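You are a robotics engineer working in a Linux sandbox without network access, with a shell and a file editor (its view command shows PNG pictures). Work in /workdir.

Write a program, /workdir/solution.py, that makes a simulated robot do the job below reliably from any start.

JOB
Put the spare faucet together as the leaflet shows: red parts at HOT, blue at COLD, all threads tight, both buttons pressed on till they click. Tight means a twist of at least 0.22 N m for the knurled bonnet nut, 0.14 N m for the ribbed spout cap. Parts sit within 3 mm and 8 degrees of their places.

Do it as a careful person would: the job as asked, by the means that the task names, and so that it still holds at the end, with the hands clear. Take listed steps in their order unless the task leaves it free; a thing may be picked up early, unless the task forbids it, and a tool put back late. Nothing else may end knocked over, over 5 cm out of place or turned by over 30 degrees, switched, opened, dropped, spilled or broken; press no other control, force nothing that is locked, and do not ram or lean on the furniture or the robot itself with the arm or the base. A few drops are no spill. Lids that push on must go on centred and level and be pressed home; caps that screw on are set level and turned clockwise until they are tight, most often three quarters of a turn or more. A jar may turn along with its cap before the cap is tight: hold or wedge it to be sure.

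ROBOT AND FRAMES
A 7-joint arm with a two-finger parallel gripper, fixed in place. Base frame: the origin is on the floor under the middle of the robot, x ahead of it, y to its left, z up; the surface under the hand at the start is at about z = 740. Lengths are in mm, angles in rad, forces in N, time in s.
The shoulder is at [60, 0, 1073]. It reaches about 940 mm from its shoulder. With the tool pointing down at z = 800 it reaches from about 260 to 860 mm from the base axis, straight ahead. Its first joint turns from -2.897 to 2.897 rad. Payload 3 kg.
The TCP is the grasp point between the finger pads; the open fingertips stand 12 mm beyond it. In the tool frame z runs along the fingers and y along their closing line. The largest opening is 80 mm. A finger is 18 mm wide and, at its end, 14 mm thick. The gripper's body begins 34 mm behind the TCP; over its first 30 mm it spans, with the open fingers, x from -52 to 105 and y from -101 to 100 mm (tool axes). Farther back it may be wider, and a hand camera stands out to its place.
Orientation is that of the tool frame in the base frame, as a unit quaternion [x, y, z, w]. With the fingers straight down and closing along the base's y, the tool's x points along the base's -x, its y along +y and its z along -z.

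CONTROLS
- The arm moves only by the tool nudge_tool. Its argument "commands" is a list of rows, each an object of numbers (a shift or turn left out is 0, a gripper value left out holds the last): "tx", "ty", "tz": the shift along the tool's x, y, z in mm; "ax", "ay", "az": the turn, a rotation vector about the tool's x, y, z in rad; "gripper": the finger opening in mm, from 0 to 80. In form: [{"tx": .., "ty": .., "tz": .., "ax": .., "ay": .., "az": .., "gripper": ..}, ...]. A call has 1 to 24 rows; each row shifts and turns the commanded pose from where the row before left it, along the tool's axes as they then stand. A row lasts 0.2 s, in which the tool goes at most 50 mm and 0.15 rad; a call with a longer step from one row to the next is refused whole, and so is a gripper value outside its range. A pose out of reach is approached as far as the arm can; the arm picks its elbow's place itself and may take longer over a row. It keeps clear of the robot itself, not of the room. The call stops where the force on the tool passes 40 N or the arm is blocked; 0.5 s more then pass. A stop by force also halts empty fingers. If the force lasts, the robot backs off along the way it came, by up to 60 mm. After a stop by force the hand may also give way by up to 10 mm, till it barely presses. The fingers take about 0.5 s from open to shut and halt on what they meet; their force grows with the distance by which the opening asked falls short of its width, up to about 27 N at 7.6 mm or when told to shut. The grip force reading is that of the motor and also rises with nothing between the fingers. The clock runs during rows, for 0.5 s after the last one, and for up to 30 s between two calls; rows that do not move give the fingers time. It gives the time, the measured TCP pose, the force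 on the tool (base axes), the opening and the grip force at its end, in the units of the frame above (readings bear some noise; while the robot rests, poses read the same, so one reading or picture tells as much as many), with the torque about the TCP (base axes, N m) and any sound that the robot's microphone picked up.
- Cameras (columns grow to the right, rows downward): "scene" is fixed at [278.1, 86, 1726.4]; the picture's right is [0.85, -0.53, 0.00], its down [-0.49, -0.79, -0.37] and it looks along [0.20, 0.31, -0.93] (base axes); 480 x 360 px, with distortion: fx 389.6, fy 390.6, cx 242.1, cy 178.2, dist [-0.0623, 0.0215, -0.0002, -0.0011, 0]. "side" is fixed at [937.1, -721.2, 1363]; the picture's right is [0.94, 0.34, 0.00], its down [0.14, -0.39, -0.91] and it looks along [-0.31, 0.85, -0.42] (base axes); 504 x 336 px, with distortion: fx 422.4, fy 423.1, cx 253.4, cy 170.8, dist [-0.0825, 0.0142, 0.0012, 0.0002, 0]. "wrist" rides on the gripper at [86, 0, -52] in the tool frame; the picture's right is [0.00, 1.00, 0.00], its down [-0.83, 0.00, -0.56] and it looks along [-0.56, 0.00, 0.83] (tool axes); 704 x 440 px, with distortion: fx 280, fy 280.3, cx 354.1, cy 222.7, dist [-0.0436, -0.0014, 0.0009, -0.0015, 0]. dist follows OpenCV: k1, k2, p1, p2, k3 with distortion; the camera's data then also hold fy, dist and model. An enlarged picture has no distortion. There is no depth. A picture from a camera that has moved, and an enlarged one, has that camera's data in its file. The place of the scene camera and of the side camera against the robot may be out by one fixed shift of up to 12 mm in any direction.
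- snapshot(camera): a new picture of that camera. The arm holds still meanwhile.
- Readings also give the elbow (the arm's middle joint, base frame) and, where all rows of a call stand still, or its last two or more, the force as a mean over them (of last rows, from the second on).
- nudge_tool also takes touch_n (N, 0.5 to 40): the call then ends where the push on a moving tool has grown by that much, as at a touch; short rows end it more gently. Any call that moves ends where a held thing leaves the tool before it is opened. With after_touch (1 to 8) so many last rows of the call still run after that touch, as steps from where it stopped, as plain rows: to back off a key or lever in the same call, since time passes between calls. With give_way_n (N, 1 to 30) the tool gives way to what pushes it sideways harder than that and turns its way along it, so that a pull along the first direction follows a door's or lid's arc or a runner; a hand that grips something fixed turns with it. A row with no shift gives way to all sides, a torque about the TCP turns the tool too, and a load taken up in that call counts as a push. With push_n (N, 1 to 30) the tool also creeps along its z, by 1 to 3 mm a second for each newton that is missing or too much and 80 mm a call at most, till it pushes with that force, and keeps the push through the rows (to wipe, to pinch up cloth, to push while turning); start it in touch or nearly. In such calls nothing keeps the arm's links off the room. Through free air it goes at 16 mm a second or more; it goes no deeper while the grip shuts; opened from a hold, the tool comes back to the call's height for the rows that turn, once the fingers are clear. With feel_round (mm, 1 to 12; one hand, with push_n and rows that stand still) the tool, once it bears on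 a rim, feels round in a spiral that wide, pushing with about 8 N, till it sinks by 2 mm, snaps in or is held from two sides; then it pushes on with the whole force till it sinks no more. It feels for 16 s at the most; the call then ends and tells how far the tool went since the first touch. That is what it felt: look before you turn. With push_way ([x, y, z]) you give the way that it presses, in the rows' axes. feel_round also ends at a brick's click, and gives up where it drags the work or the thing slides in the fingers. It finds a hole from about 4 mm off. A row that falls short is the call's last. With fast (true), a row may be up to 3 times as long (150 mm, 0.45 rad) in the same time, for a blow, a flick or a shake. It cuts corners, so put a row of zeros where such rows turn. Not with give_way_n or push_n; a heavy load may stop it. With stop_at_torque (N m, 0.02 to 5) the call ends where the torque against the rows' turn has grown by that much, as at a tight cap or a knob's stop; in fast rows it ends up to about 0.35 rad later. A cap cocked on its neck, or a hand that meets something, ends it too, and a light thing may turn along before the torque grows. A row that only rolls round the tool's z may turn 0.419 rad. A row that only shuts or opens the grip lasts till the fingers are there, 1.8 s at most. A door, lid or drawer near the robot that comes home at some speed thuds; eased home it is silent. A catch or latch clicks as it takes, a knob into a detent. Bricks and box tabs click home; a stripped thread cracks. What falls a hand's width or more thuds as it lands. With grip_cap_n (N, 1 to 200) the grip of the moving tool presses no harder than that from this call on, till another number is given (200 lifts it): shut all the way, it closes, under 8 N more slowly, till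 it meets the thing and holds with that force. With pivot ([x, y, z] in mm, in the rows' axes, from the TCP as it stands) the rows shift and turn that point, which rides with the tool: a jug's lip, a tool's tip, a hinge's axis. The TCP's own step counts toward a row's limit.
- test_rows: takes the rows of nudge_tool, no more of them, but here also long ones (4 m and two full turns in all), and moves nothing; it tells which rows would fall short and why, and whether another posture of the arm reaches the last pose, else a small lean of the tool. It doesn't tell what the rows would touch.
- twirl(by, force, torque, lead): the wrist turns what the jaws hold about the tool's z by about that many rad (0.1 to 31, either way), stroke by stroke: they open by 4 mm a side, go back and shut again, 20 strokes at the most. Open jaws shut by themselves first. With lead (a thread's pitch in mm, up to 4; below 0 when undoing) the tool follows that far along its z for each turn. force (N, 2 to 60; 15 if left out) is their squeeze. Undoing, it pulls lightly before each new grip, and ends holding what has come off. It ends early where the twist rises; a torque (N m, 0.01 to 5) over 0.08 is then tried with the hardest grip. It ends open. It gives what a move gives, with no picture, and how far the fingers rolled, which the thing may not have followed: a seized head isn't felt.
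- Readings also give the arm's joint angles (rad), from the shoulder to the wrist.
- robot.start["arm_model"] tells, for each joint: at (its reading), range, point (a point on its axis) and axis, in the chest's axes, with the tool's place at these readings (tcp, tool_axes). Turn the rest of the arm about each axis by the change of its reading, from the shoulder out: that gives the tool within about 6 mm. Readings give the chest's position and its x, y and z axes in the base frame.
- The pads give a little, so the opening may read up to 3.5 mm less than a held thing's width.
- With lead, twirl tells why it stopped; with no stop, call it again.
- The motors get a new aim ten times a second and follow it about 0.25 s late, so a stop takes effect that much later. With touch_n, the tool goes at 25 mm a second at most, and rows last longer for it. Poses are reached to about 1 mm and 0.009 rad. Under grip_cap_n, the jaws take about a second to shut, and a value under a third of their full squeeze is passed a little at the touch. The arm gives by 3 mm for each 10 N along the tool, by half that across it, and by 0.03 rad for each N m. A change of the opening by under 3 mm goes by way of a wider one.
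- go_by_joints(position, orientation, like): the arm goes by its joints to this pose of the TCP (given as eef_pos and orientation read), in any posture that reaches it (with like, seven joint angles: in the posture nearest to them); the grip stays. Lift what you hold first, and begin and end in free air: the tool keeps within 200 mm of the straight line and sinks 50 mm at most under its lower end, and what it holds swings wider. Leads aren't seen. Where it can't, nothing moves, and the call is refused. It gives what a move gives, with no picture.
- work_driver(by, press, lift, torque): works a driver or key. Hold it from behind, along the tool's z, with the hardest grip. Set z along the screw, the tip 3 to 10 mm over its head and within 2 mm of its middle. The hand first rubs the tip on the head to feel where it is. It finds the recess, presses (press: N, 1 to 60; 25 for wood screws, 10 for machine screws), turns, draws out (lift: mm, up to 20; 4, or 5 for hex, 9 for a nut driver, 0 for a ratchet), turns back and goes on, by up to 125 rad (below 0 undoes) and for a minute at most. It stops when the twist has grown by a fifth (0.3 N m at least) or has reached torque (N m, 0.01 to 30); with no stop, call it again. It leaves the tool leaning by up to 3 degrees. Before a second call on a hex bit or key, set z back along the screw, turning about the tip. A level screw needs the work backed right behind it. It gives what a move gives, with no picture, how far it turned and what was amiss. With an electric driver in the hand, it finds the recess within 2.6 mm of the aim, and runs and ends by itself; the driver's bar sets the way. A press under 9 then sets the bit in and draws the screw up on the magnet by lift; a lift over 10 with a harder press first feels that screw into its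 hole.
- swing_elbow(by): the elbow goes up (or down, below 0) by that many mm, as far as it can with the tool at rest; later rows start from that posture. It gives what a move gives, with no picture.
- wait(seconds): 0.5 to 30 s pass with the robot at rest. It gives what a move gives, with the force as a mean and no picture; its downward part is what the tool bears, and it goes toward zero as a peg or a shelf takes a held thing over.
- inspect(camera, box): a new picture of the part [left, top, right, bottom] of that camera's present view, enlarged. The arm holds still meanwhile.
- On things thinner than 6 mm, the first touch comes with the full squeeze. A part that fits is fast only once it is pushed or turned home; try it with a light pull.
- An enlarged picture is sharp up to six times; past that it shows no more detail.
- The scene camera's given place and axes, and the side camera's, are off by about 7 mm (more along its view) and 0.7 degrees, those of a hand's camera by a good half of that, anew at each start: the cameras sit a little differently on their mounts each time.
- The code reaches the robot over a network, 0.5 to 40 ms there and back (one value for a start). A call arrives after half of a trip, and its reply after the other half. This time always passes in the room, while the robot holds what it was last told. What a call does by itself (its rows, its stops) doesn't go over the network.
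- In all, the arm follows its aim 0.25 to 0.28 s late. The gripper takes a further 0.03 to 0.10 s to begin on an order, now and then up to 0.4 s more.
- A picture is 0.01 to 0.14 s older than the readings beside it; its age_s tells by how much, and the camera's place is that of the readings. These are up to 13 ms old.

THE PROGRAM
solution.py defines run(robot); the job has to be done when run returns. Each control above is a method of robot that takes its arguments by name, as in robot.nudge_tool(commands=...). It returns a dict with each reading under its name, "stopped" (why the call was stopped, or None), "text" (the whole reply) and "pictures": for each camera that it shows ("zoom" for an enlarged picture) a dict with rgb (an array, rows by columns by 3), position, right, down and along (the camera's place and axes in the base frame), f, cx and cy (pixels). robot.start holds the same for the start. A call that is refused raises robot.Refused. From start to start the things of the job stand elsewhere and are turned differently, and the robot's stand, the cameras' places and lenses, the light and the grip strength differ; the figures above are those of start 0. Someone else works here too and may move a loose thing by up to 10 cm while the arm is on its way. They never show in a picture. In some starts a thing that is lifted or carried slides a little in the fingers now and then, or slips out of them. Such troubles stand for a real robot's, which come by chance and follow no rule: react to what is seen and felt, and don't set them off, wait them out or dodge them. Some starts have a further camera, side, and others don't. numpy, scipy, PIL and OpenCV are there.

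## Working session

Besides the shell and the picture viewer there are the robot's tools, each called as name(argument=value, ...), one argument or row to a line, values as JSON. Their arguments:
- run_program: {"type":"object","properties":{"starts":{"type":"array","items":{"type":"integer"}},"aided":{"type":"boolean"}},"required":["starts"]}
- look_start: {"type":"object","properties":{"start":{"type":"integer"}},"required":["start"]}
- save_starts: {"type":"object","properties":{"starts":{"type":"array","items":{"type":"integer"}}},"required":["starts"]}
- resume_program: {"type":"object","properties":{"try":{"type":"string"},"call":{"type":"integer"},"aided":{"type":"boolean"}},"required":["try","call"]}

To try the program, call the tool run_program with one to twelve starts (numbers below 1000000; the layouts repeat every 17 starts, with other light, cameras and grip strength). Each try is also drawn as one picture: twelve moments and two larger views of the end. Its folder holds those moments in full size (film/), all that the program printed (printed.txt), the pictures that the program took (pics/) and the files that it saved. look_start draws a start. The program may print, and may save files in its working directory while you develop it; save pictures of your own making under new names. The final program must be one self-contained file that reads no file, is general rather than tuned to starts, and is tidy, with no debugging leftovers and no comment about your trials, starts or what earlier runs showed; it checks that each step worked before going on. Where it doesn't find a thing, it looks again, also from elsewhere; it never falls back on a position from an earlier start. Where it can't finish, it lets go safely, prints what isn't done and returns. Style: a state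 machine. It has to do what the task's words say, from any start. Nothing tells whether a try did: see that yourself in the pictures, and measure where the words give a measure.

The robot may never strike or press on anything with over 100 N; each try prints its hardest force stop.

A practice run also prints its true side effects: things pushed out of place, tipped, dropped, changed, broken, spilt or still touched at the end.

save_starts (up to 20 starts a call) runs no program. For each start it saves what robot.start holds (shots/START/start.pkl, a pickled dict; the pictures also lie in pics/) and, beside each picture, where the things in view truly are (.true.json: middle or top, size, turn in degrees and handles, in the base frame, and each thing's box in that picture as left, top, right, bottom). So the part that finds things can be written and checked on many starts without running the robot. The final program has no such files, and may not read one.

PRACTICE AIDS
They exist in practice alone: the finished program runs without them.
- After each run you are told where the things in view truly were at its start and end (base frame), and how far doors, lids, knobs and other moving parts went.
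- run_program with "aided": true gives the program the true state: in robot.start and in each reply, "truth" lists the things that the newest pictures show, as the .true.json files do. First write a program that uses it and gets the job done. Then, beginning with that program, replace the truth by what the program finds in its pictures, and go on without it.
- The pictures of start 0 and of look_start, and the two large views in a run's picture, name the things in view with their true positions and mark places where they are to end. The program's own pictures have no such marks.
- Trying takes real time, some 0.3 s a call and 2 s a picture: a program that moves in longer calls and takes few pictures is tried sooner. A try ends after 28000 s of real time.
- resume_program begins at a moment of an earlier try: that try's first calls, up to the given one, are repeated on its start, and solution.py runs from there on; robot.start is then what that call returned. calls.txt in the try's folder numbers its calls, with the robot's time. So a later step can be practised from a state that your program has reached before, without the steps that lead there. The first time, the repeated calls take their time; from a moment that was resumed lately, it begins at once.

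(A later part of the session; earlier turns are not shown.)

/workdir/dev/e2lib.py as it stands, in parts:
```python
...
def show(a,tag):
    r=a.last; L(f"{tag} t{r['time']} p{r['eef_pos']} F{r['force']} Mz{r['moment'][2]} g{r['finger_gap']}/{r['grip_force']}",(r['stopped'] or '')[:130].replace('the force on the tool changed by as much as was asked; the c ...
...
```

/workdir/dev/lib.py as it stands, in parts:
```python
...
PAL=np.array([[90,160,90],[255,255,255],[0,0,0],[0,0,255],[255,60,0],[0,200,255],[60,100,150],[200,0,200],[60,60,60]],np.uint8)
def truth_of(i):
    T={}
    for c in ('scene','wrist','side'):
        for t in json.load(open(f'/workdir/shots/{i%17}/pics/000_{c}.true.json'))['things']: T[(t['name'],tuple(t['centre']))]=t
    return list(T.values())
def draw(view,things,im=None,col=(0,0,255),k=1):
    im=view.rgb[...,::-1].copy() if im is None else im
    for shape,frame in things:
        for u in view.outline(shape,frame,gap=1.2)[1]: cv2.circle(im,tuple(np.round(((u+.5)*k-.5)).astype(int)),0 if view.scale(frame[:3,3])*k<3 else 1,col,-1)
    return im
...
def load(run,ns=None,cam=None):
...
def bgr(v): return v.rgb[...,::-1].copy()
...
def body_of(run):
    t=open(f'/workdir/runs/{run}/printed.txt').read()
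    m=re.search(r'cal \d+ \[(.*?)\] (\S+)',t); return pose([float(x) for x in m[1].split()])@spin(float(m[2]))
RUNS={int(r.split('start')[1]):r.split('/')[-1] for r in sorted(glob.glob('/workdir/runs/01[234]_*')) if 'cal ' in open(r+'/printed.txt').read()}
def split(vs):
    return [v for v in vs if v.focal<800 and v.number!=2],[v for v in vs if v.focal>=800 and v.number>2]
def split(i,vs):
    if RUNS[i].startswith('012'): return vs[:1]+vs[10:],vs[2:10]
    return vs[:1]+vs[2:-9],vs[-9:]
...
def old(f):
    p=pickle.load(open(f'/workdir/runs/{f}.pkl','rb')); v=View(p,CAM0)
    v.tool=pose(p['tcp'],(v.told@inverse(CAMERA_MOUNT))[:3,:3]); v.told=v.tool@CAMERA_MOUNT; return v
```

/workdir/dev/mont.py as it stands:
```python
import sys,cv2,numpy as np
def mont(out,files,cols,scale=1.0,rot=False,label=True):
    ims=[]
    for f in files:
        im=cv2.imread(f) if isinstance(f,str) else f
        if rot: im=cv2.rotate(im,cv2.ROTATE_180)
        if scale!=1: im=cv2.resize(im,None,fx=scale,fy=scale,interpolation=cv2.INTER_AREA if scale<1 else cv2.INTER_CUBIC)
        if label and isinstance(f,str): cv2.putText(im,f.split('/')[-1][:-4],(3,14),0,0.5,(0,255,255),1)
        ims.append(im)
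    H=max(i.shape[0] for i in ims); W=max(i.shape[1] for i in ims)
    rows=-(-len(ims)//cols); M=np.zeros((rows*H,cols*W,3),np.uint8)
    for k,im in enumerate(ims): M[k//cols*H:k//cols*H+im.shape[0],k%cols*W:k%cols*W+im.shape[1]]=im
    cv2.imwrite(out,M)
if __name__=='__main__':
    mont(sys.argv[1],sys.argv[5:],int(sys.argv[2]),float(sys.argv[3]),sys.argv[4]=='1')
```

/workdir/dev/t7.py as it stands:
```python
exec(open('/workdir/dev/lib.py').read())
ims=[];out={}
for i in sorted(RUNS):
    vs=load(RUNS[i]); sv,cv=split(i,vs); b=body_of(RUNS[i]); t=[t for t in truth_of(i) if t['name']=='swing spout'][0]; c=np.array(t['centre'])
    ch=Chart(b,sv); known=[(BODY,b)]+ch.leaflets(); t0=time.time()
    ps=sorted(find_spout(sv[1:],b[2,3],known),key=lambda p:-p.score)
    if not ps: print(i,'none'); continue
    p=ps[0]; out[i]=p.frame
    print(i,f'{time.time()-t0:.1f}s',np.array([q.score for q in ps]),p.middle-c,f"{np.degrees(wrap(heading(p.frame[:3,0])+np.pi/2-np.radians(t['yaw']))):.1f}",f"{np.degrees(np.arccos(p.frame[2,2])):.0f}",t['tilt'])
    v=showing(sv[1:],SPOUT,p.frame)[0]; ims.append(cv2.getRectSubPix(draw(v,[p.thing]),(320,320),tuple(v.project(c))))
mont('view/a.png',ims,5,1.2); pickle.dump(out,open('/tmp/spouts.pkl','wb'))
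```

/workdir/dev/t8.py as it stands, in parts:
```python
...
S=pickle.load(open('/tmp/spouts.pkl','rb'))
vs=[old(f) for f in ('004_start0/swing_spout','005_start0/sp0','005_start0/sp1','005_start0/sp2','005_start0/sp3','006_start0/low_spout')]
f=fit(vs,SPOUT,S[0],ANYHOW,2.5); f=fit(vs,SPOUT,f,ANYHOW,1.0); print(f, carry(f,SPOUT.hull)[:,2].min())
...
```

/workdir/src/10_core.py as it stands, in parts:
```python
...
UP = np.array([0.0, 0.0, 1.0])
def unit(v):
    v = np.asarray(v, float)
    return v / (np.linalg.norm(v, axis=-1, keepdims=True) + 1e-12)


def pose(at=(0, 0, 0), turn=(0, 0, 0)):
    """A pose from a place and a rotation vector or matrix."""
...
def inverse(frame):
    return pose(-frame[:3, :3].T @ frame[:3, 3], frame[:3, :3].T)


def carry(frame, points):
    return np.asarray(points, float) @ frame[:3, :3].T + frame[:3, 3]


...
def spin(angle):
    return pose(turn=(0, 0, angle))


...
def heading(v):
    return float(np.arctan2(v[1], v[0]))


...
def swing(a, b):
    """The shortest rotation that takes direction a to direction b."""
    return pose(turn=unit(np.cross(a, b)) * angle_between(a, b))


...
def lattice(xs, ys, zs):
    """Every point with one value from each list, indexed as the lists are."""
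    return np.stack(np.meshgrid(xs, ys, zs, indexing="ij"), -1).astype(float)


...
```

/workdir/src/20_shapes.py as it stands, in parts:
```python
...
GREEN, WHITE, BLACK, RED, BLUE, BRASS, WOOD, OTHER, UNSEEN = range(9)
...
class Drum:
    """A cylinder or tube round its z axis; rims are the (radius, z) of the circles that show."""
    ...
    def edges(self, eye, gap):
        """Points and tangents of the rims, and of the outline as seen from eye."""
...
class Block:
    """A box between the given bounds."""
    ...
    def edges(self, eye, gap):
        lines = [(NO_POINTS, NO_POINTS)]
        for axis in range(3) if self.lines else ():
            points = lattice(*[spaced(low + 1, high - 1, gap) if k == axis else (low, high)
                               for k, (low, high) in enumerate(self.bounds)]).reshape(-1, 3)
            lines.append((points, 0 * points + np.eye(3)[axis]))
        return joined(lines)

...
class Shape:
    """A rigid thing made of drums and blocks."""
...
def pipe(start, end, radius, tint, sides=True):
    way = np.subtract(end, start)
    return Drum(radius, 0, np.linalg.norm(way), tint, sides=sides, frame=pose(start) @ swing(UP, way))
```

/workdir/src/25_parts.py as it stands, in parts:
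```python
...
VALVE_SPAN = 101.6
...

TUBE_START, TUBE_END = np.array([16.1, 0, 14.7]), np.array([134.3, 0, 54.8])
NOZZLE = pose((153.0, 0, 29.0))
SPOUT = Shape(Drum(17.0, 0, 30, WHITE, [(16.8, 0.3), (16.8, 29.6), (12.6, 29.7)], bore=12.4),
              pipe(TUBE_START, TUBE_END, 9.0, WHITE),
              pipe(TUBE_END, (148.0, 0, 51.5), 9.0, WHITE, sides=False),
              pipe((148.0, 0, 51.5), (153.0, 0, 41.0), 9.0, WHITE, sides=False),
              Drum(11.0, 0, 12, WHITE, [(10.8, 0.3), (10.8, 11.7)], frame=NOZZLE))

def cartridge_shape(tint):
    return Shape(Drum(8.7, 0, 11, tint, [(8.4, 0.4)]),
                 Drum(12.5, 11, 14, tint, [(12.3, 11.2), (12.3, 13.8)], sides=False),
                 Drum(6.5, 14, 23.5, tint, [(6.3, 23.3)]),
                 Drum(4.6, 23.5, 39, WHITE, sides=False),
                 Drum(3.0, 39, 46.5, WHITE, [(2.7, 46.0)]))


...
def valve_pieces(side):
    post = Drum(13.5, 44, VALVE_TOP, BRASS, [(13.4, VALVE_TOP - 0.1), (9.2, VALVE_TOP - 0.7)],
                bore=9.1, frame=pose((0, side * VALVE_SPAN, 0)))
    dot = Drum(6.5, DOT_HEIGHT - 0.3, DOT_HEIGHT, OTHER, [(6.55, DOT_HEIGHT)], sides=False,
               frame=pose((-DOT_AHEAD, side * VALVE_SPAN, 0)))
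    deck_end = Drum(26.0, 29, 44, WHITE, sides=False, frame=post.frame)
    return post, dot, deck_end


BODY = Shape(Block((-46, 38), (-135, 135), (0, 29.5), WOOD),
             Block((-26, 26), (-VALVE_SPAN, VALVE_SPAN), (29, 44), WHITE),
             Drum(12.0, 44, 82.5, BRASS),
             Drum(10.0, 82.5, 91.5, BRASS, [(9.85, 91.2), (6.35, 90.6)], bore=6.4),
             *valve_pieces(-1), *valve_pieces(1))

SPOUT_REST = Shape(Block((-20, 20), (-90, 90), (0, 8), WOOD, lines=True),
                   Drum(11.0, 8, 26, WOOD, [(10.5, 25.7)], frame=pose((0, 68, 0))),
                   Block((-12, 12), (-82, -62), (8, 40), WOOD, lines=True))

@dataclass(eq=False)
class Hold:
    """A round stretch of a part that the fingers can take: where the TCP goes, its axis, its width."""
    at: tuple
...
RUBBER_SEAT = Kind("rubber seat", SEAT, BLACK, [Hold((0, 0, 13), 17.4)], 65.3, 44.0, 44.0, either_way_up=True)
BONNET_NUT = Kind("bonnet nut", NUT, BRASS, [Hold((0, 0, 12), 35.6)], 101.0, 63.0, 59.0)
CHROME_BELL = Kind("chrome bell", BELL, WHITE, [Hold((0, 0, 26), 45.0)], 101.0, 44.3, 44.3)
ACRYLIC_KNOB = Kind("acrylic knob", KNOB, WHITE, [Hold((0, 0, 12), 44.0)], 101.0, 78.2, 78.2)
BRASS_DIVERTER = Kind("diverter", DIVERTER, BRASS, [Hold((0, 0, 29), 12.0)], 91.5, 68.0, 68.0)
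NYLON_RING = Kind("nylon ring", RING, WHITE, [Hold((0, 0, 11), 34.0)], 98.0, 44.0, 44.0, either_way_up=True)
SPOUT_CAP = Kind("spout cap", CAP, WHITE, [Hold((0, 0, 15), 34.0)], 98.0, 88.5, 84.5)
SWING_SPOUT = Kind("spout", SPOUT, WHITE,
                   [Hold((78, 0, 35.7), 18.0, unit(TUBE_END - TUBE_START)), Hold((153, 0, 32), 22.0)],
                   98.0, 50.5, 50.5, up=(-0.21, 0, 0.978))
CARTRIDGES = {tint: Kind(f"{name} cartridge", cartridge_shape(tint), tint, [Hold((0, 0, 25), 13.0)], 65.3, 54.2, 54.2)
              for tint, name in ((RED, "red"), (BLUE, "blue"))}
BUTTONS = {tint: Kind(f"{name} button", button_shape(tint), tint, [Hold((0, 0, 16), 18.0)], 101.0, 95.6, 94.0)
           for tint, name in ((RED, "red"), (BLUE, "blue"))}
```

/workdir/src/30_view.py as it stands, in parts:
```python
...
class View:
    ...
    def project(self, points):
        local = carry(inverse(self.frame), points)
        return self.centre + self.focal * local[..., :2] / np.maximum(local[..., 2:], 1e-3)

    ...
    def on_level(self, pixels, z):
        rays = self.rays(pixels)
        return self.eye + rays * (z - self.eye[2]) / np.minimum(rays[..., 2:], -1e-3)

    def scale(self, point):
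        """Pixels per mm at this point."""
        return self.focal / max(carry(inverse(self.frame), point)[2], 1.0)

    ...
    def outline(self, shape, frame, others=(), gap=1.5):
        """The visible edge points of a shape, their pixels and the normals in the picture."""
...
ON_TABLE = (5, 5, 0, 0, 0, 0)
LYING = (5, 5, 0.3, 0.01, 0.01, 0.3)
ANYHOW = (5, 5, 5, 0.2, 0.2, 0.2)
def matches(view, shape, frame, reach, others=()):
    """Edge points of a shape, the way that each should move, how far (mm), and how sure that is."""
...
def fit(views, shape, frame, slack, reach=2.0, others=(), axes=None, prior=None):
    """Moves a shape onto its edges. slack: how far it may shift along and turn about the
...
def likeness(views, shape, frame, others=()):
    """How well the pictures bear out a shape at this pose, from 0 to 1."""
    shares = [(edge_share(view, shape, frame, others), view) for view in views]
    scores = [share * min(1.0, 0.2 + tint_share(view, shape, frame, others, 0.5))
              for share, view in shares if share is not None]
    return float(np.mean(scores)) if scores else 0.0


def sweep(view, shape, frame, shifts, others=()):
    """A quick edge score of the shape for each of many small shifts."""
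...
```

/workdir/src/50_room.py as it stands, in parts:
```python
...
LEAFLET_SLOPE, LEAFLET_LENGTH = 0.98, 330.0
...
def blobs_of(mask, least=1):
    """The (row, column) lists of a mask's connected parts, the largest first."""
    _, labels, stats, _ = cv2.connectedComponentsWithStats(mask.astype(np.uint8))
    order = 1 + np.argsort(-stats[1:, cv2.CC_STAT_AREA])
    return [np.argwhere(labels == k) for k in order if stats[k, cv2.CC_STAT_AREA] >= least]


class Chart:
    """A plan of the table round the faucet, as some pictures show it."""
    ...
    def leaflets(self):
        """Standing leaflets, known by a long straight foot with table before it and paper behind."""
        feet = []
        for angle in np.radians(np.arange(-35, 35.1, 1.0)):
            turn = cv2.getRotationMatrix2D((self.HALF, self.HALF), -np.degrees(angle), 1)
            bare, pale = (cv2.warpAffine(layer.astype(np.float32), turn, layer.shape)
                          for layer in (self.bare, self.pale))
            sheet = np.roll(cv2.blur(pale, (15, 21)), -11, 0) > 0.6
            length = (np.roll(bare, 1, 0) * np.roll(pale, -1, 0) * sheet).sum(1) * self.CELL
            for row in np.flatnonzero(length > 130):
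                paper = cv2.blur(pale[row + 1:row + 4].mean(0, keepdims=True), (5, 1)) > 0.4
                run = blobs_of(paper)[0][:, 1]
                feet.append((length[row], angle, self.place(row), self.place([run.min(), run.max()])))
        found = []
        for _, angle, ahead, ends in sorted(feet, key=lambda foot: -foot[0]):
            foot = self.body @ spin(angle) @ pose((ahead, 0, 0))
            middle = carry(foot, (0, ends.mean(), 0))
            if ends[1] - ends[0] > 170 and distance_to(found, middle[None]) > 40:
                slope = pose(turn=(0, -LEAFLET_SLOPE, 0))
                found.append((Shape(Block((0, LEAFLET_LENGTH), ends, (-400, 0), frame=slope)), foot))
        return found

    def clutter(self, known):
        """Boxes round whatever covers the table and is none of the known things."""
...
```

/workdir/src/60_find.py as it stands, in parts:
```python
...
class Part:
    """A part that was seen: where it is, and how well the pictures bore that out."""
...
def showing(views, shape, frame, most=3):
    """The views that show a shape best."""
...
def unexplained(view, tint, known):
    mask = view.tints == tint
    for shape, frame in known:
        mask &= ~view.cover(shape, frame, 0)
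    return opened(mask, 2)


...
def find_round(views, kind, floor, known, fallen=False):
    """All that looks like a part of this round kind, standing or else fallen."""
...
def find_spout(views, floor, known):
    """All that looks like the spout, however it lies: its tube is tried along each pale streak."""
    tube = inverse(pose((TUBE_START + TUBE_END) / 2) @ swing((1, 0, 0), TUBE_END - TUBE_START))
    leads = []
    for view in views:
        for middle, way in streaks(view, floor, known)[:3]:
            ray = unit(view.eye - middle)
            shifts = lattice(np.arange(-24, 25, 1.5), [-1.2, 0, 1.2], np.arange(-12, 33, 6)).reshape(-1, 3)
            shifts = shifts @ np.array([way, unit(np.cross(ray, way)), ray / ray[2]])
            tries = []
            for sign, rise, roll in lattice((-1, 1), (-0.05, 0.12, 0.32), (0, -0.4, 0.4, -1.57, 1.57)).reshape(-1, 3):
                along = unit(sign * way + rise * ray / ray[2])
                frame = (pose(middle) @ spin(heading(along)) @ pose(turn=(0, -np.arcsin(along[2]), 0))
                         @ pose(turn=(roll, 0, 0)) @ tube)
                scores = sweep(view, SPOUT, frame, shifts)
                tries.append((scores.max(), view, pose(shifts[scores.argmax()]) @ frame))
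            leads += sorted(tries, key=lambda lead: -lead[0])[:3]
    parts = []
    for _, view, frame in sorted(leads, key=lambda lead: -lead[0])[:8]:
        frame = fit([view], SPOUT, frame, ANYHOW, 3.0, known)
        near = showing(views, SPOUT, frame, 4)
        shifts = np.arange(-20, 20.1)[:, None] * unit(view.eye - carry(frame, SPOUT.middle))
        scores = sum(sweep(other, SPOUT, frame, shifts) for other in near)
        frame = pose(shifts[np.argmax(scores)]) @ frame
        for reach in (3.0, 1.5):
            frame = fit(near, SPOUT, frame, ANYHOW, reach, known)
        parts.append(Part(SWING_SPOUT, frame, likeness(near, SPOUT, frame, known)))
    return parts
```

View /workdir/view/a.png

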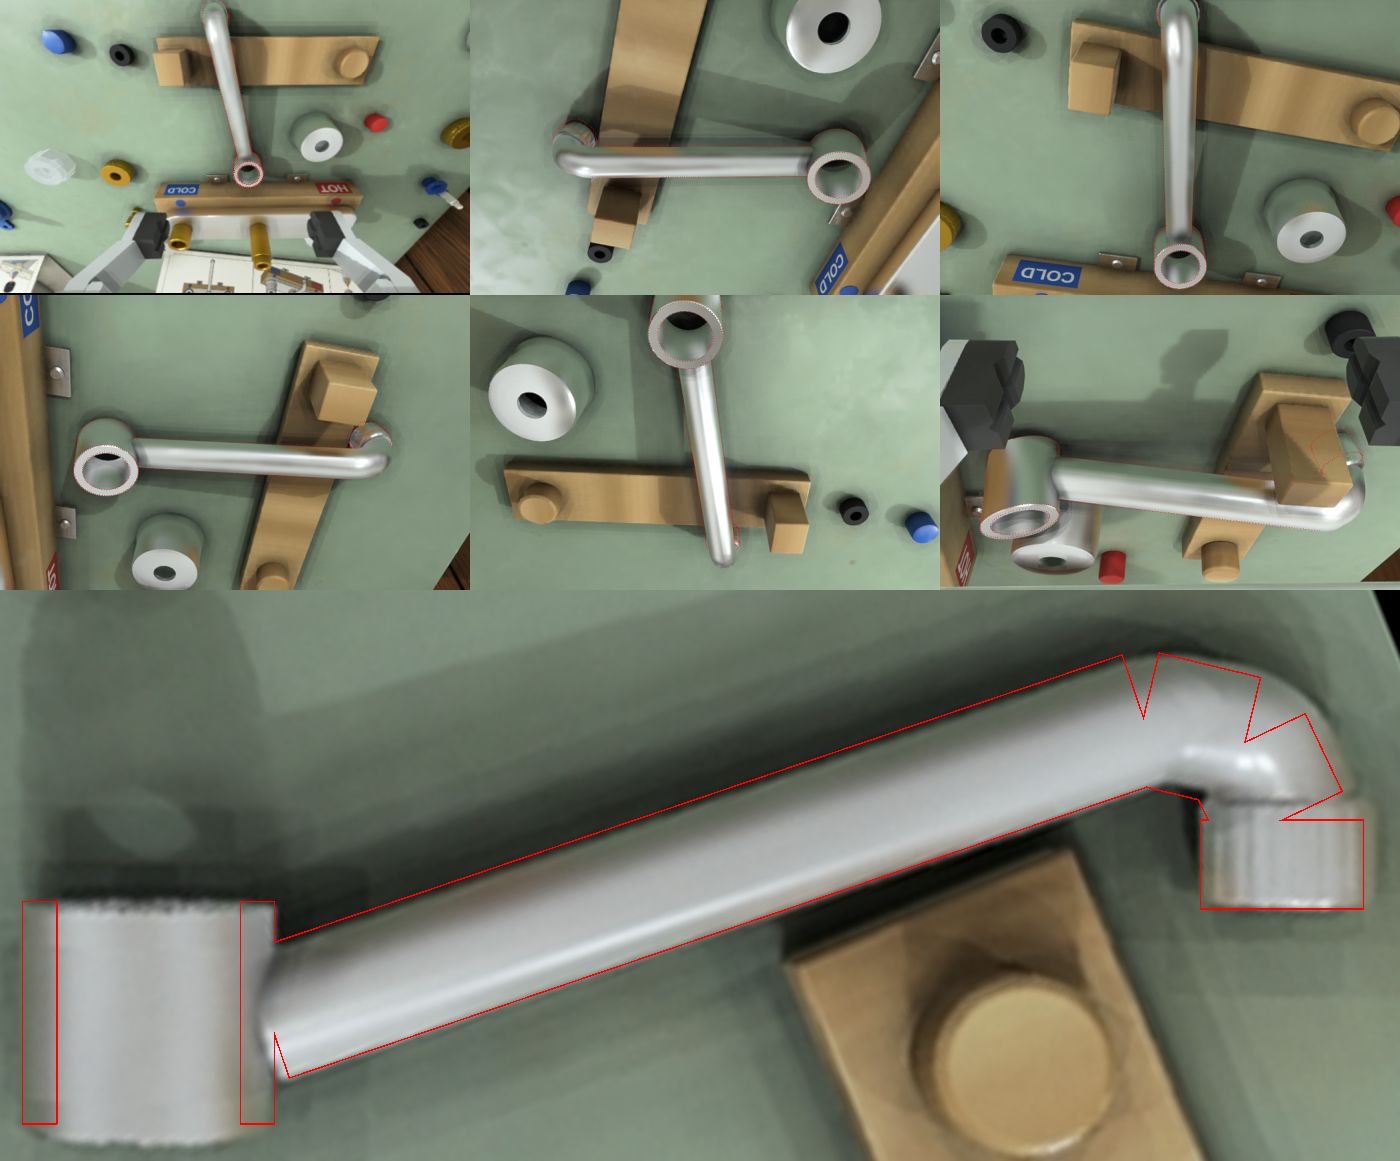

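```bash
cd /workdir && cat > dev/t9.py <<'EOF'
exec(open('/workdir/dev/lib.py').read())
S=pickle.load(open('/tmp/spouts.pkl','rb'))
def tune(make,p,sets,slack,n=4,reach=(2,1.5,1,.7),others=()):
    p=np.array(p,float)
    for it in range(n):
        sh=make(p); A=np.eye(len(p))*0.5; g=np.zeros(len(p))
        for s in sets:
            s[1]=fit(s[0],sh,s[1],slack,reach[it],others); J=[];r=[];w=[]
            for v in s[0]:
                eye=carry(inverse(s[1]),v.eye); pts,ways,miss,sure=matches(v,sh,s[1],reach[it],others)
                if not len(pts): continue
                loc=carry(inverse(s[1]),pts); wl=ways@s[1][:3,:3]; cols=[]
                from scipy.spatial import cKDTree
                for k in range(len(p)):
                    q=p.copy(); q[k]+=0.1; e,t=make(q).edges(eye,0.3); _,j=cKDTree(e).query(loc); cols.append(((e[j]-loc)*wl).sum(1)/0.1)
                e,t=sh.edges(eye,0.3); _,j=cKDTree(e).query(loc); c0=((e[j]-loc)*wl).sum(1)/0.1
                J.append(np.c_[np.clip(np.array(cols).T-c0[:,None],-2,2),np.c_[ways,np.cross(pts-carry(s[1],sh.middle),ways)]*slack]); r.append(miss); w.append(sure)
            J=np.concatenate(J);r=np.concatenate(r);w=np.concatenate(w); H=J.T@(J*w[:,None]); b=J.T@(r*w); m=len(p)
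            K=H[:m,m:]@np.linalg.inv(H[m:,m:]+.01*np.eye(6)); A+=H[:m,:m]-K@H[m:,:m]; g+=b[:m]-K@b[m:]
        p+=np.linalg.solve(A,g); print(p)
    return p
if __name__=='__main__':
  def make(p):
    h,z0,top,R,nx,n0,n1,nr,r,ro,ri=p; c=np.array([nx-R,0,top-R]); a=np.arctan2(top-.7-z0,nx-R-4-16)
    pts=[c+R*np.array([np.sin(t),0,np.cos(t)]) for t in np.linspace(-a,np.pi/2,5)]
    return Shape(Drum(17,0,h,WHITE,[(ro,.3),(ro,h-.3),(ri,h-.3)],bore=12.4),pipe((16,0,z0),pts[0],r,WHITE),*[pipe(a,b,r,WHITE) for a,b in zip(pts,pts[1:])],Drum(nr,n0,n1,WHITE,[(nr-.2,n0+.3),(nr-.2,n1-.3)],frame=pose((nx,0,0))))
  sh=pose((0,0,-2.2))
  sets=[[[old(f) for f in ('004_start0/swing_spout','005_start0/sp0','005_start0/sp1','005_start0/sp2','005_start0/sp3')],S[0]@sh]]
  for i in (1,6,9,10,11,14):
    sv,cv=split(i,load(RUNS[i])); sets.append([showing(sv[1:],SPOUT,S[i],4),S[i]@sh])
  p=tune(make,[32,17,58,13,152,31,45,11,9,16.8,12.6],sets,ANYHOW)
  for s in sets: h=carry(s[1],make(p).hulls[0])[:,2].min(),carry(s[1],make(p).hulls[-1])[:,2].min(); print(np.array(h),carry(s[1],make(p).middle),np.degrees(np.arccos(s[1][2,2])),likeness(s[0],make(p),s[1]))
  # rest
  def mr(p):
    w,l,h,py,pr,ph,bw,b0,b1,bh=p
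    return Shape(Block((-w,w),(-l,l),(0,h),WOOD,lines=True),Drum(pr,h,ph,WOOD,[(pr-.5,ph-.3)],frame=pose((0,py,0))),Block((-bw,bw),(b0,b1),(h,bh),WOOD,lines=True))
  vs=sets[0][0]+[old('006_start0/low_spout')]; f=pose((410,254,740)); p=[20,92,8,74,11,28,12,-86,-66,40]
  st=[[vs,f]]; p=tune(mr,p,st,ON_TABLE,6,(5,4,3,2,1.5,1))
  b=pose((610,255,740))
  def mb(p): return Shape(Block(p[:2],(-p[2],p[2]),(0,p[3]),WOOD,lines=True))
  cv=split(0,load(RUNS[0]))[1]; pb=tune(mb,[-46,38,135,29.5],[[cv,b]],(0,)*6,5,(5,3,2,1.5,1))
  mont('view/a.png',[draw(v,[(mr(p),st[0][1])]) for v in vs[1:5]]+[draw(v,[(mb(pb),b),(Shape(Drum(26,30,44,rims=[(26,30),(24,44)],frame=pose((0,101.6,0)))),b)]) for v in (cv[1],cv[3])],3,0.9)
EOF
python3 dev/t9.py
```

```text
[ 31.38  16.07  57.53  13.64 151.81  31.27  45.13  10.78   8.63  16.82  12.22]
[ 30.91  15.5   57.21  13.89 151.81  31.24  45.05  10.65   8.52  16.85  12.17]
[ 30.74  15.28  57.17  13.99 151.83  31.33  45.1   10.58   8.5   16.86  12.17]
[ 30.65  15.17  57.17  14.09 151.84  31.42  45.16  10.53   8.49  16.86  12.16]
[738.85 738.91] [453.72 225.35 759.1 ] 12.355093039173255 0.9167777871289605
[749.69 739.98] [279.63 458.08 758.97] 89.65971582159698 0.6646609270488422
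[739.23 738.97] [ 390.03 -598.25  759.35] 12.405831536940754 0.8767073425776286
[738.1  739.16] [328.33 215.6  760.54] 25.754682225883393 0.8127136252143443
[740.39 739.39] [218.   375.52 760.22] 12.786946556642748 0.8168201368706938
[739.22 739.75] [169.24 593.19 753.44] 90.88049653218474 0.7999586751327148
[739.57 739.7 ] [ 40.72 519.18 759.87] 12.413075782429962 0.852498566856805
[ 20.03  91.82   8.91  74.38  11.07  26.93  11.85 -85.77 -66.13  40.3 ]
[ 20.02  91.8    9.04  74.58  11.17  26.08  11.84 -85.7  -66.33  40.37]
[ 20.    91.8    9.04  74.9   11.23  25.14  11.84 -85.69 -66.39  40.38]
[ 19.97  91.86   9.04  75.14  11.22  24.6   11.85 -85.74 -66.45  40.37]
[ 19.95  91.9    9.03  75.25  11.2   24.4   11.85 -85.76 -66.48  40.35]
[ 19.93  91.91   9.03  75.37  11.17  24.3   11.85 -85.76 -66.49  40.36]
[-45.4   39.73 135.04  29.42]
[-45.27  39.91 135.05  29.26]
[-45.22  39.92 135.07  29.21]
[-45.21  39.93 135.08  29.19]
[-45.21  39.93 135.1   29.17]
```

View /workdir/view/a.png

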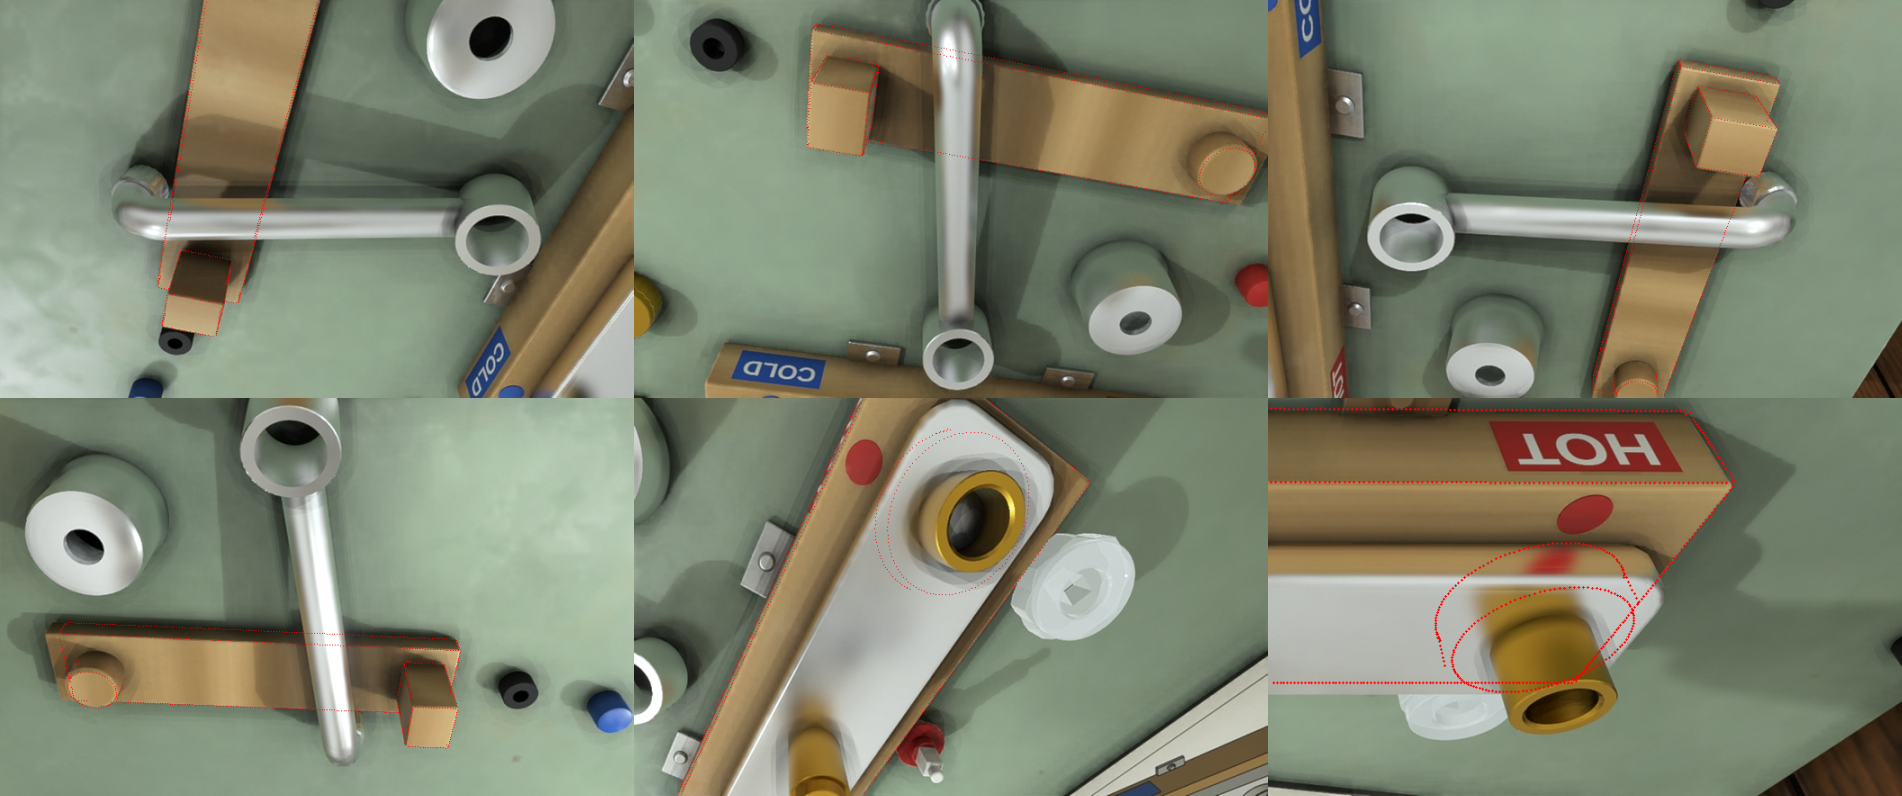

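```bash
cd /workdir && cat > dev/ed.py <<'EOF'
def sub(f,a,b):
    f='/workdir/src/'+[x for x in __import__('os').listdir('/workdir/src') if x.startswith(str(f))][0]
    s=open(f).read(); assert s.count(a)>=1,(f,a); open(f,'w').write(s.replace(a,b,1))
def between(f,a,b,new):
    f='/workdir/src/'+[x for x in __import__('os').listdir('/workdir/src') if x.startswith(str(f))][0]
    s=open(f).read(); i=s.index(a); j=s.index(b,i) if b else len(s); open(f,'w').write(s[:i]+new+s[j:])
EOF
python3 - <<'EOF'
exec(open('/workdir/dev/ed.py').read())
between(25,'TUBE_START, TUBE_END','\n\ndef cartridge_shape','''ELBOW = [np.array([137.8 + 14 * np.sin(a), 0, 42.5 + 14 * np.cos(a)]) for a in np.linspace(-0.34, np.pi / 2, 5)]
TUBE_START, TUBE_END = np.array([16.0, 0, 14.5]), ELBOW[0]
SPOUT = Shape(Drum(17.0, 0, 30, WHITE, [(16.85, 0.0), (16.85, 29.7), (12.2, 29.7)], bore=12.2),
              pipe(TUBE_START, TUBE_END, 8.6, WHITE),
              *(pipe(start, end, 8.6, WHITE) for start, end in zip(ELBOW, ELBOW[1:])),
              Drum(10.7, 30.8, 44.5, WHITE, [(10.4, 31.1), (10.4, 44.2)], frame=pose((151.8, 0, 0))))
''')
sub(25,'Block((-46, 38), (-135, 135), (0, 29.5), WOOD)','Block((-45.2, 40), (-135, 135), (0, 29.3), WOOD)')
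sub(25,'Block((-26, 26), (-VALVE_SPAN, VALVE_SPAN), (29, 44), WHITE)','Block((-27, 27), (-118, 118), (29, 44), WHITE)')
sub(25,'''    deck_end = Drum(26.0, 29, 44, WHITE, sides=False, frame=post.frame)''','''    deck_end = Drum(27.0, 29, 44, WHITE, sides=False, frame=pose((0, side * 104.0, 0)))''')
between(25,'SPOUT_REST =','\n\n@dataclass','''SPOUT_REST = Shape(Block((-20, 20), (-92, 98), (0, 9), WOOD, lines=True),
                   Drum(11.2, 9, 24.3, WOOD, [(10.7, 24.0)], frame=pose((0, 75.6, 0))),
                   Block((-11.9, 11.9), (-85.8, -66.4), (9, 40.3), WOOD, lines=True))
''')
sub(25,'Hold((78, 0, 35.7), 18.0','Hold((78, 0, 36.3), 18.0')
sub(25,'Hold((153, 0, 32), 22.0)','Hold((151.8, 0, 34), 22.0)')
sub(50,'''                slope = pose(turn=(0, -LEAFLET_SLOPE, 0))
                found.append((Shape(Block((0, LEAFLET_LENGTH), ends, (-400, 0), frame=slope)), foot))
''','''                slope = pose(turn=(0, -LEAFLET_SLOPE, 0))
                sheet = Block((0, LEAFLET_LENGTH), ends, (-6, 0), frame=slope)
                prop = Block((LEAFLET_LENGTH - 6, LEAFLET_LENGTH), ends, (-300, 0), frame=slope)
                found.append((Shape(sheet, prop), foot))
''')
between(60,'''                tries.append((scores.max(), view''',None,'''                tries.append(Part(SWING_SPOUT, pose(shifts[scores.argmax()]) @ frame, scores.max()))
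            for part in sorted(tries, key=lambda part: -part.score)[:2]:
                frame = fit([view], SPOUT, part.frame, ANYHOW, 3.0, known)
                leads.append((likeness([view], SPOUT, frame, known), view, frame))
    parts = []
    for _, view, frame in sorted(leads, key=lambda lead: -lead[0])[:4]:
        near = showing(views, SPOUT, frame, 4) or [view]
        middle = frame @ inverse(tube)
        way, ray = middle[:3, 0], unit(view.eye - middle[:3, 3])
        across = unit(np.cross(ray, way))
        shifts = lattice(np.arange(-3, 4, 1.5), [-1, 0, 1], np.arange(-21, 22, 1.5)).reshape(-1, 3) @ [way, across, ray]
        tries = []
        for rise in np.arange(-0.2, 0.21, 0.04):
            turned = pose(middle[:3, 3], rise * across) @ pose(-middle[:3, 3]) @ frame
            scores = sum(sweep(other, SPOUT, turned, shifts) for other in near)
            tries.append(Part(SWING_SPOUT, pose(shifts[scores.argmax()]) @ turned, scores.max()))
        standing = pose(middle[:3, 3]) @ swing(frame[:3, :3] @ SWING_SPOUT.up, UP) @ pose(-middle[:3, 3]) @ frame
        standing = pose(ray / ray[2] * (floor - carry(standing, SPOUT.hull)[:, 2].min())) @ standing
        for frame in (max(tries, key=lambda part: part.score).frame, fit(near, SPOUT, standing, LYING, 4.0, known)):
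            frame = fit(near, SPOUT, fit(near, SPOUT, frame, ANYHOW, 3.0, known), ANYHOW, 1.5, known)
            sunk = floor - carry(frame, SPOUT.hull)[:, 2].min()
            parts.append(Part(SWING_SPOUT, frame, likeness(near, SPOUT, frame, known) - 0.02 * max(sunk - 2, 0)))
    return parts


def find_rest(views, floor, known):
    """The wooden spout rest as a list of one (shape, pose) pair, or of none."""
    found, top = [], 0.3
    for view in views:
        for blob in blobs_of(unexplained(view, WOOD, known), 1500)[:3]:
            points = view.on_level(blob[::5, ::-1], floor + 9)
            spread, ways = np.linalg.eigh(np.cov(points[:, :2].T))
            if not (9 ** 2 < spread[0] < 16 ** 2 and 22 ** 2 < spread[1] < 65 ** 2):
                continue
            for yaw in heading(ways[:, 0]) + np.array([0, np.pi]):
                frame = pose(points.mean(0) - 9 * UP) @ spin(yaw)
                shifts = carry(spin(yaw), lattice(np.arange(-5, 6), np.arange(-60, 61), [0]).reshape(-1, 3))
                frame = pose(shifts[sweep(view, SPOUT_REST, frame, shifts).argmax()]) @ frame
                frame = fit([view], SPOUT_REST, frame, (5, 5, 0, 0, 0, 0.1), 4.0)
                score = likeness(showing(views, SPOUT_REST, frame), SPOUT_REST, frame)
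                if score > top:
                    found, top = [(SPOUT_REST, frame)], score
    return found
''')
EOF
python3 dev/t7.py > /tmp/t7.txt &
cat > dev/t10.py <<'EOF'
exec(open('/workdir/dev/lib.py').read())
KN={'rubber seat':RUBBER_SEAT,'red cartridge':CARTRIDGES[RED],'blue cartridge':CARTRIDGES[BLUE],'knurled bonnet nut':BONNET_NUT,'chrome bell':CHROME_BELL,'acrylic knob':ACRYLIC_KNOB,'red button':BUTTONS[RED],'blue button':BUTTONS[BLUE],'brass diverter':BRASS_DIVERTER,'nylon ring':NYLON_RING,'ribbed spout cap':SPOUT_CAP}
print({k.name:np.degrees(k.tilts) for k in KN.values()})
for i in sorted(RUNS):
    vs=load(RUNS[i]); sv,cv=split(i,vs); b=body_of(RUNS[i]); T=truth_of(i)
    ch=Chart(b,sv); known=[(BODY,b)]+ch.leaflets(); t0=time.time(); r=find_rest(sv[1:],b[2,3],known); known+=r; o=f'{i} rest {(inverse(b)@r[0][1])[:2,3].round() if r else None} '
    for n,k in KN.items():
        ps=find_round(sv[1:],k,b[2,3],known); tt=[np.array(t['centre']) for t in T if t['name']==n]; o+=f'|{n.split()[-1][:3]}'
        for c in tt:
            m=[p for p in ps if np.linalg.norm(p.middle-c)<12]
            p=max(m,key=lambda p:p.score) if m else None; e=np.linalg.norm((p.middle-c)[:2]) if m else 0
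            o+=f' {p.score*100:.0f}'+(f'(e{e:.1f})' if e>1.2 else '') if m else ' --'
        f=[p.score for p in ps if all(np.linalg.norm(p.middle-c)>=12 for c in tt)]
        if f and max(f)>.3: o+=f' F{max(f)*100:.0f}'
    print(o,f'{time.time()-t0:.0f}s')
EOF
python3 dev/t10.py; wait; cat /tmp/t7.txt
```

```text
{'rubber seat': array([ 0., 90.]), 'red cartridge': array([  0., 106., 180.]), 'blue cartridge': array([  0., 106., 180.]), 'bonnet nut': array([  0.,  90., 180.]), 'chrome bell': array([  0.,  94., 180.]), 'acrylic knob': array([  0.,  90., 112., 180.]), 'red button': array([  0.,  90., 180.]), 'blue button': array([  0.,  90., 180.]), 'diverter': array([  0.,  90., 180.]), 'nylon ring': array([ 0., 90.]), 'spout cap': array([  0.,  90., 180.])}
0 rest [-200.   -4.] |sea 88 93 F38|car --|car 69|nut 80 83|bel 72 74 F37|kno 58 65|but 86|but 90 F33|div 80 F31|rin 84 F32|cap 68 F37 14s
1 rest [-200.  -10.] |sea 76 79 F51|car 56|car 69|nut 73 69|bel 65 68 F32|kno 47 56|but 73|but 82 F41|div 62 F33|rin 66 F36|cap 62 14s
3 rest [-200.   -4.] |sea 83 80 F52|car 72|car 71|nut 56 68|bel -- 73 F38|kno 67 62|but 78|but 81 F42|div 76 F45|rin 68 F42|cap 76 F48 10s
4 rest [-200.   -3.] |sea 32(e1.9) 60 F64|car 61|car 56|nut 85 50|bel -- 73 F36|kno 50(e1.2) 60 F31|but 94 F37|but 64 F46|div 68|rin 64 F31|cap 57 F41 9s
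5 rest [-200.   -3.] |sea 86 76 F63|car 64|car 67|nut 72 84|bel 74 73 F44|kno 58 66|but 81 F33|but 71 F48|div 71 F41|rin 75 F41|cap 70 F47 10s
6 rest [-200.   -4.] |sea 77 80 F39|car 71|car 73|nut 69 55|bel 57 -- F30|kno 54 54|but 83 F33|but 85 F33|div 63|rin 68|cap 73 F32 14s
7 rest None |sea 88 85 F60|car 73|car 80 F35|nut 68 83|bel 79 74|kno 59 61 F38|but 82 F36|but 92 F41|div 62 F32|rin 86 F35|cap -- F47 11s
8 rest [-200.   -4.] |sea 88 83|car 68|car 63|nut 70 64|bel -- 63 F31|kno 55 60|but 84 F37|but 84 F34|div 64 F32|rin 76|cap -- F45 15s
9 rest [-200.   -4.] |sea 36 -- F46|car 66|car 73|nut -- 69|bel 57 66|kno 52 54|but 87 F38|but 90 F40|div 62 F39|rin 68|cap 70 F42 9s
10 rest [-200.   -4.] |sea 74 71|car 73|car 69|nut 72 76|bel 66 64|kno 61 59|but 85 F35|but 89 F30|div 71 F41|rin 75|cap 70 F40 13s
11 rest [-139.   33.] |sea 85 95 F45|car 72|car 71|nut -- 75|bel 74 76 F32|kno 61 58 F34|but 84 F34|but 93 F39|div 73 F40|rin 78|cap 71 F41 13s
12 rest [-200.   -5.] |sea 78 32(e1.4) F36|car 71|car 71|nut 83 84|bel 77 73 F41|kno 65 62 F31|but 76 F37|but 82 F37|div 75 F37|rin 90 F33|cap 74 F57 14s
13 rest [-200.   -4.] |sea 86 89 F56|car 72|car 72|nut 60 67|bel 78 71 F33|kno 42(e1.3) 59|but 94 F31|but 85 F37|div 72 F34|rin 85 F40|cap 62 F43 13s
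14 rest [-200.   -4.] |sea 85 93 F42|car 75|car 75|nut 76 80|bel -- 75 F39|kno 65 65|but 86 F37|but 85 F36|div 79 F32|rin 80 F31|cap 83 F41 11s
15 rest [-199.   -5.] |sea 60 72|car 59|car 65|nut 70 47|bel 68 60 F34|kno 55 58|but 91 F35|but 77 F37|div 66|rin 69|cap 59 F41 13s
0 11.4s [0.9  0.89 0.89 0.89 0.89 0.89 0.89 0.89] [ 0.42  0.23 -0.83] 0.8 12 12
1 11.3s [0.7  0.7  0.69 0.67 0.33 0.31 0.28 0.24] [ 0.08 -0.68  0.51] -90.2 89 90
3 1.8s [0.83 0.83 0.83 0.83] [-0.29  0.39 -1.88] 0.2 12 12
4 3.5s [0.83 0.82 0.82 0.82 0.82 0.81 0.36 0.34] [-1.2   0.28 -1.3 ] 0.7 13 12
5 3.1s [0.85 0.85 0.85 0.85] [-0.56  0.29  1.4 ] 0.2 11 12
6 9.3s [0.88 0.88 0.88 0.88 0.87 0.87 0.87 0.87] [ 0.87 -0.24 -1.21] 0.4 12 12
7 3.7s [0.89 0.89 0.89 0.89 0.42 0.41 0.17 0.17] [ 0.08 -0.43  0.39] -0.5 0 0
8 3.6s [0.8  0.8  0.8  0.8  0.8  0.8  0.8  0.51] [ 0.49 -0.17  0.15] 0.9 12 12
9 4.1s [0.81 0.81 0.81 0.62 0.6  0.55 0.54 0.5 ] [ 0.12  0.53 -1.19] 4.9 26 26
10 7.7s [0.81 0.81 0.81 0.81 0.81 0.81 0.81 0.81] [ 0.09 -0.38 -0.44] -0.5 13 13
11 5.6s [0.78 0.78 0.78 0.29 0.29 0.28 0.25 0.19] [ 1.14 -1.38 -0.68] -90.4 91 90
12 3.3s [0.9  0.9  0.9  0.9  0.26 0.26 0.21 0.03] [-0.53  0.14 -1.64] 0.1 13 12
13 4.6s [0.88 0.88 0.88 0.88 0.88 0.88 0.62 0.56] [ 0.61 -0.18 -0.53] 0.4 12 12
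14 4.1s [0.84 0.84 0.84 0.84 0.84 0.84 0.83 0.53] [ 0.57 -0.74 -0.69] 0.8 12 12
15 4.7s [ 0.77  0.77  0.52  0.45  0.4   0.36  0.3  -0.14] [0.85 0.06 0.28] -1.5 20 20
```

```bash
cd /workdir && cat >> dev/lib.py <<'EOF'
KN={'rubber seat':RUBBER_SEAT,'red cartridge':CARTRIDGES[RED],'blue cartridge':CARTRIDGES[BLUE],'knurled bonnet nut':BONNET_NUT,'chrome bell':CHROME_BELL,'acrylic knob':ACRYLIC_KNOB,'red button':BUTTONS[RED],'blue button':BUTTONS[BLUE],'brass diverter':BRASS_DIVERTER,'nylon ring':NYLON_RING,'ribbed spout cap':SPOUT_CAP}
def crop(v,c,n=100,k=2,things=(),label='',tints=False):
    im=PAL[v.tints] if tints else bgr(v); u=v.project(c)
    im=cv2.warpAffine(im,np.array([[k,0,k*(n/2-u[0])],[0,k,k*(n/2-u[1])]]),(int(n*k),int(n*k)),flags=cv2.INTER_NEAREST if tints else cv2.INTER_CUBIC)
    for s,f in things:
        for p in v.outline(s,f)[1]: cv2.circle(im,tuple(np.round((p-u+n/2)*k).astype(int)),0 if k*v.scale(c)<4 else 1,(0,0,255),-1)
    cv2.putText(im,label,(2,12),0,.45,(0,255,255)); return im
EOF
cat > dev/t11.py <<'EOF'
exec(open('/workdir/dev/lib.py').read())
ims=[]
for i,n in [(0,'red cartridge'),(3,'chrome bell'),(4,'rubber seat'),(4,'chrome bell'),(5,'rubber seat'),(6,'chrome bell'),(7,'ribbed spout cap'),(7,'rubber seat'),(8,'chrome bell'),(8,'ribbed spout cap'),(9,'rubber seat'),(9,'knurled bonnet nut'),(11,'knurled bonnet nut'),(12,'ribbed spout cap'),(13,'acrylic knob'),(15,'knurled bonnet nut')]:
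    sv,cv=split(i,load(RUNS[i])); b=body_of(RUNS[i]); k=KN[n]; known=[(BODY,b)]+Chart(b,sv).leaflets()
    ps=find_round(sv[1:],k,b[2,3],known); tt=[np.array(t['centre']) for t in truth_of(i) if t['name']==n]; show=[]
    for c in tt:
        m=[p for p in ps if np.linalg.norm(p.middle-c)<12]
        if not m or max(p.score for p in m)<.5: show.append(('miss',pose([*c[:2],b[2,3]])))
    show+=[('F',p.frame) for p in ps if p.score>.55 and all(np.linalg.norm(p.middle-c)>=12 for c in tt)][:1]
    for l,f in show:
        near=showing(sv[1:],k.shape,f); v=near[0] if near else sv[0]; c=carry(f,k.shape.middle)
        ims+=[crop(v,c,100,1.9,[(k.shape,f)],f'{i} {l} {n[-4:]} {len(near)}'),crop(v,c,100,1.9,tints=True)]
mont('view/a.png',ims,10)
EOF
python3 dev/t11.py
```

```text
(no output)
```

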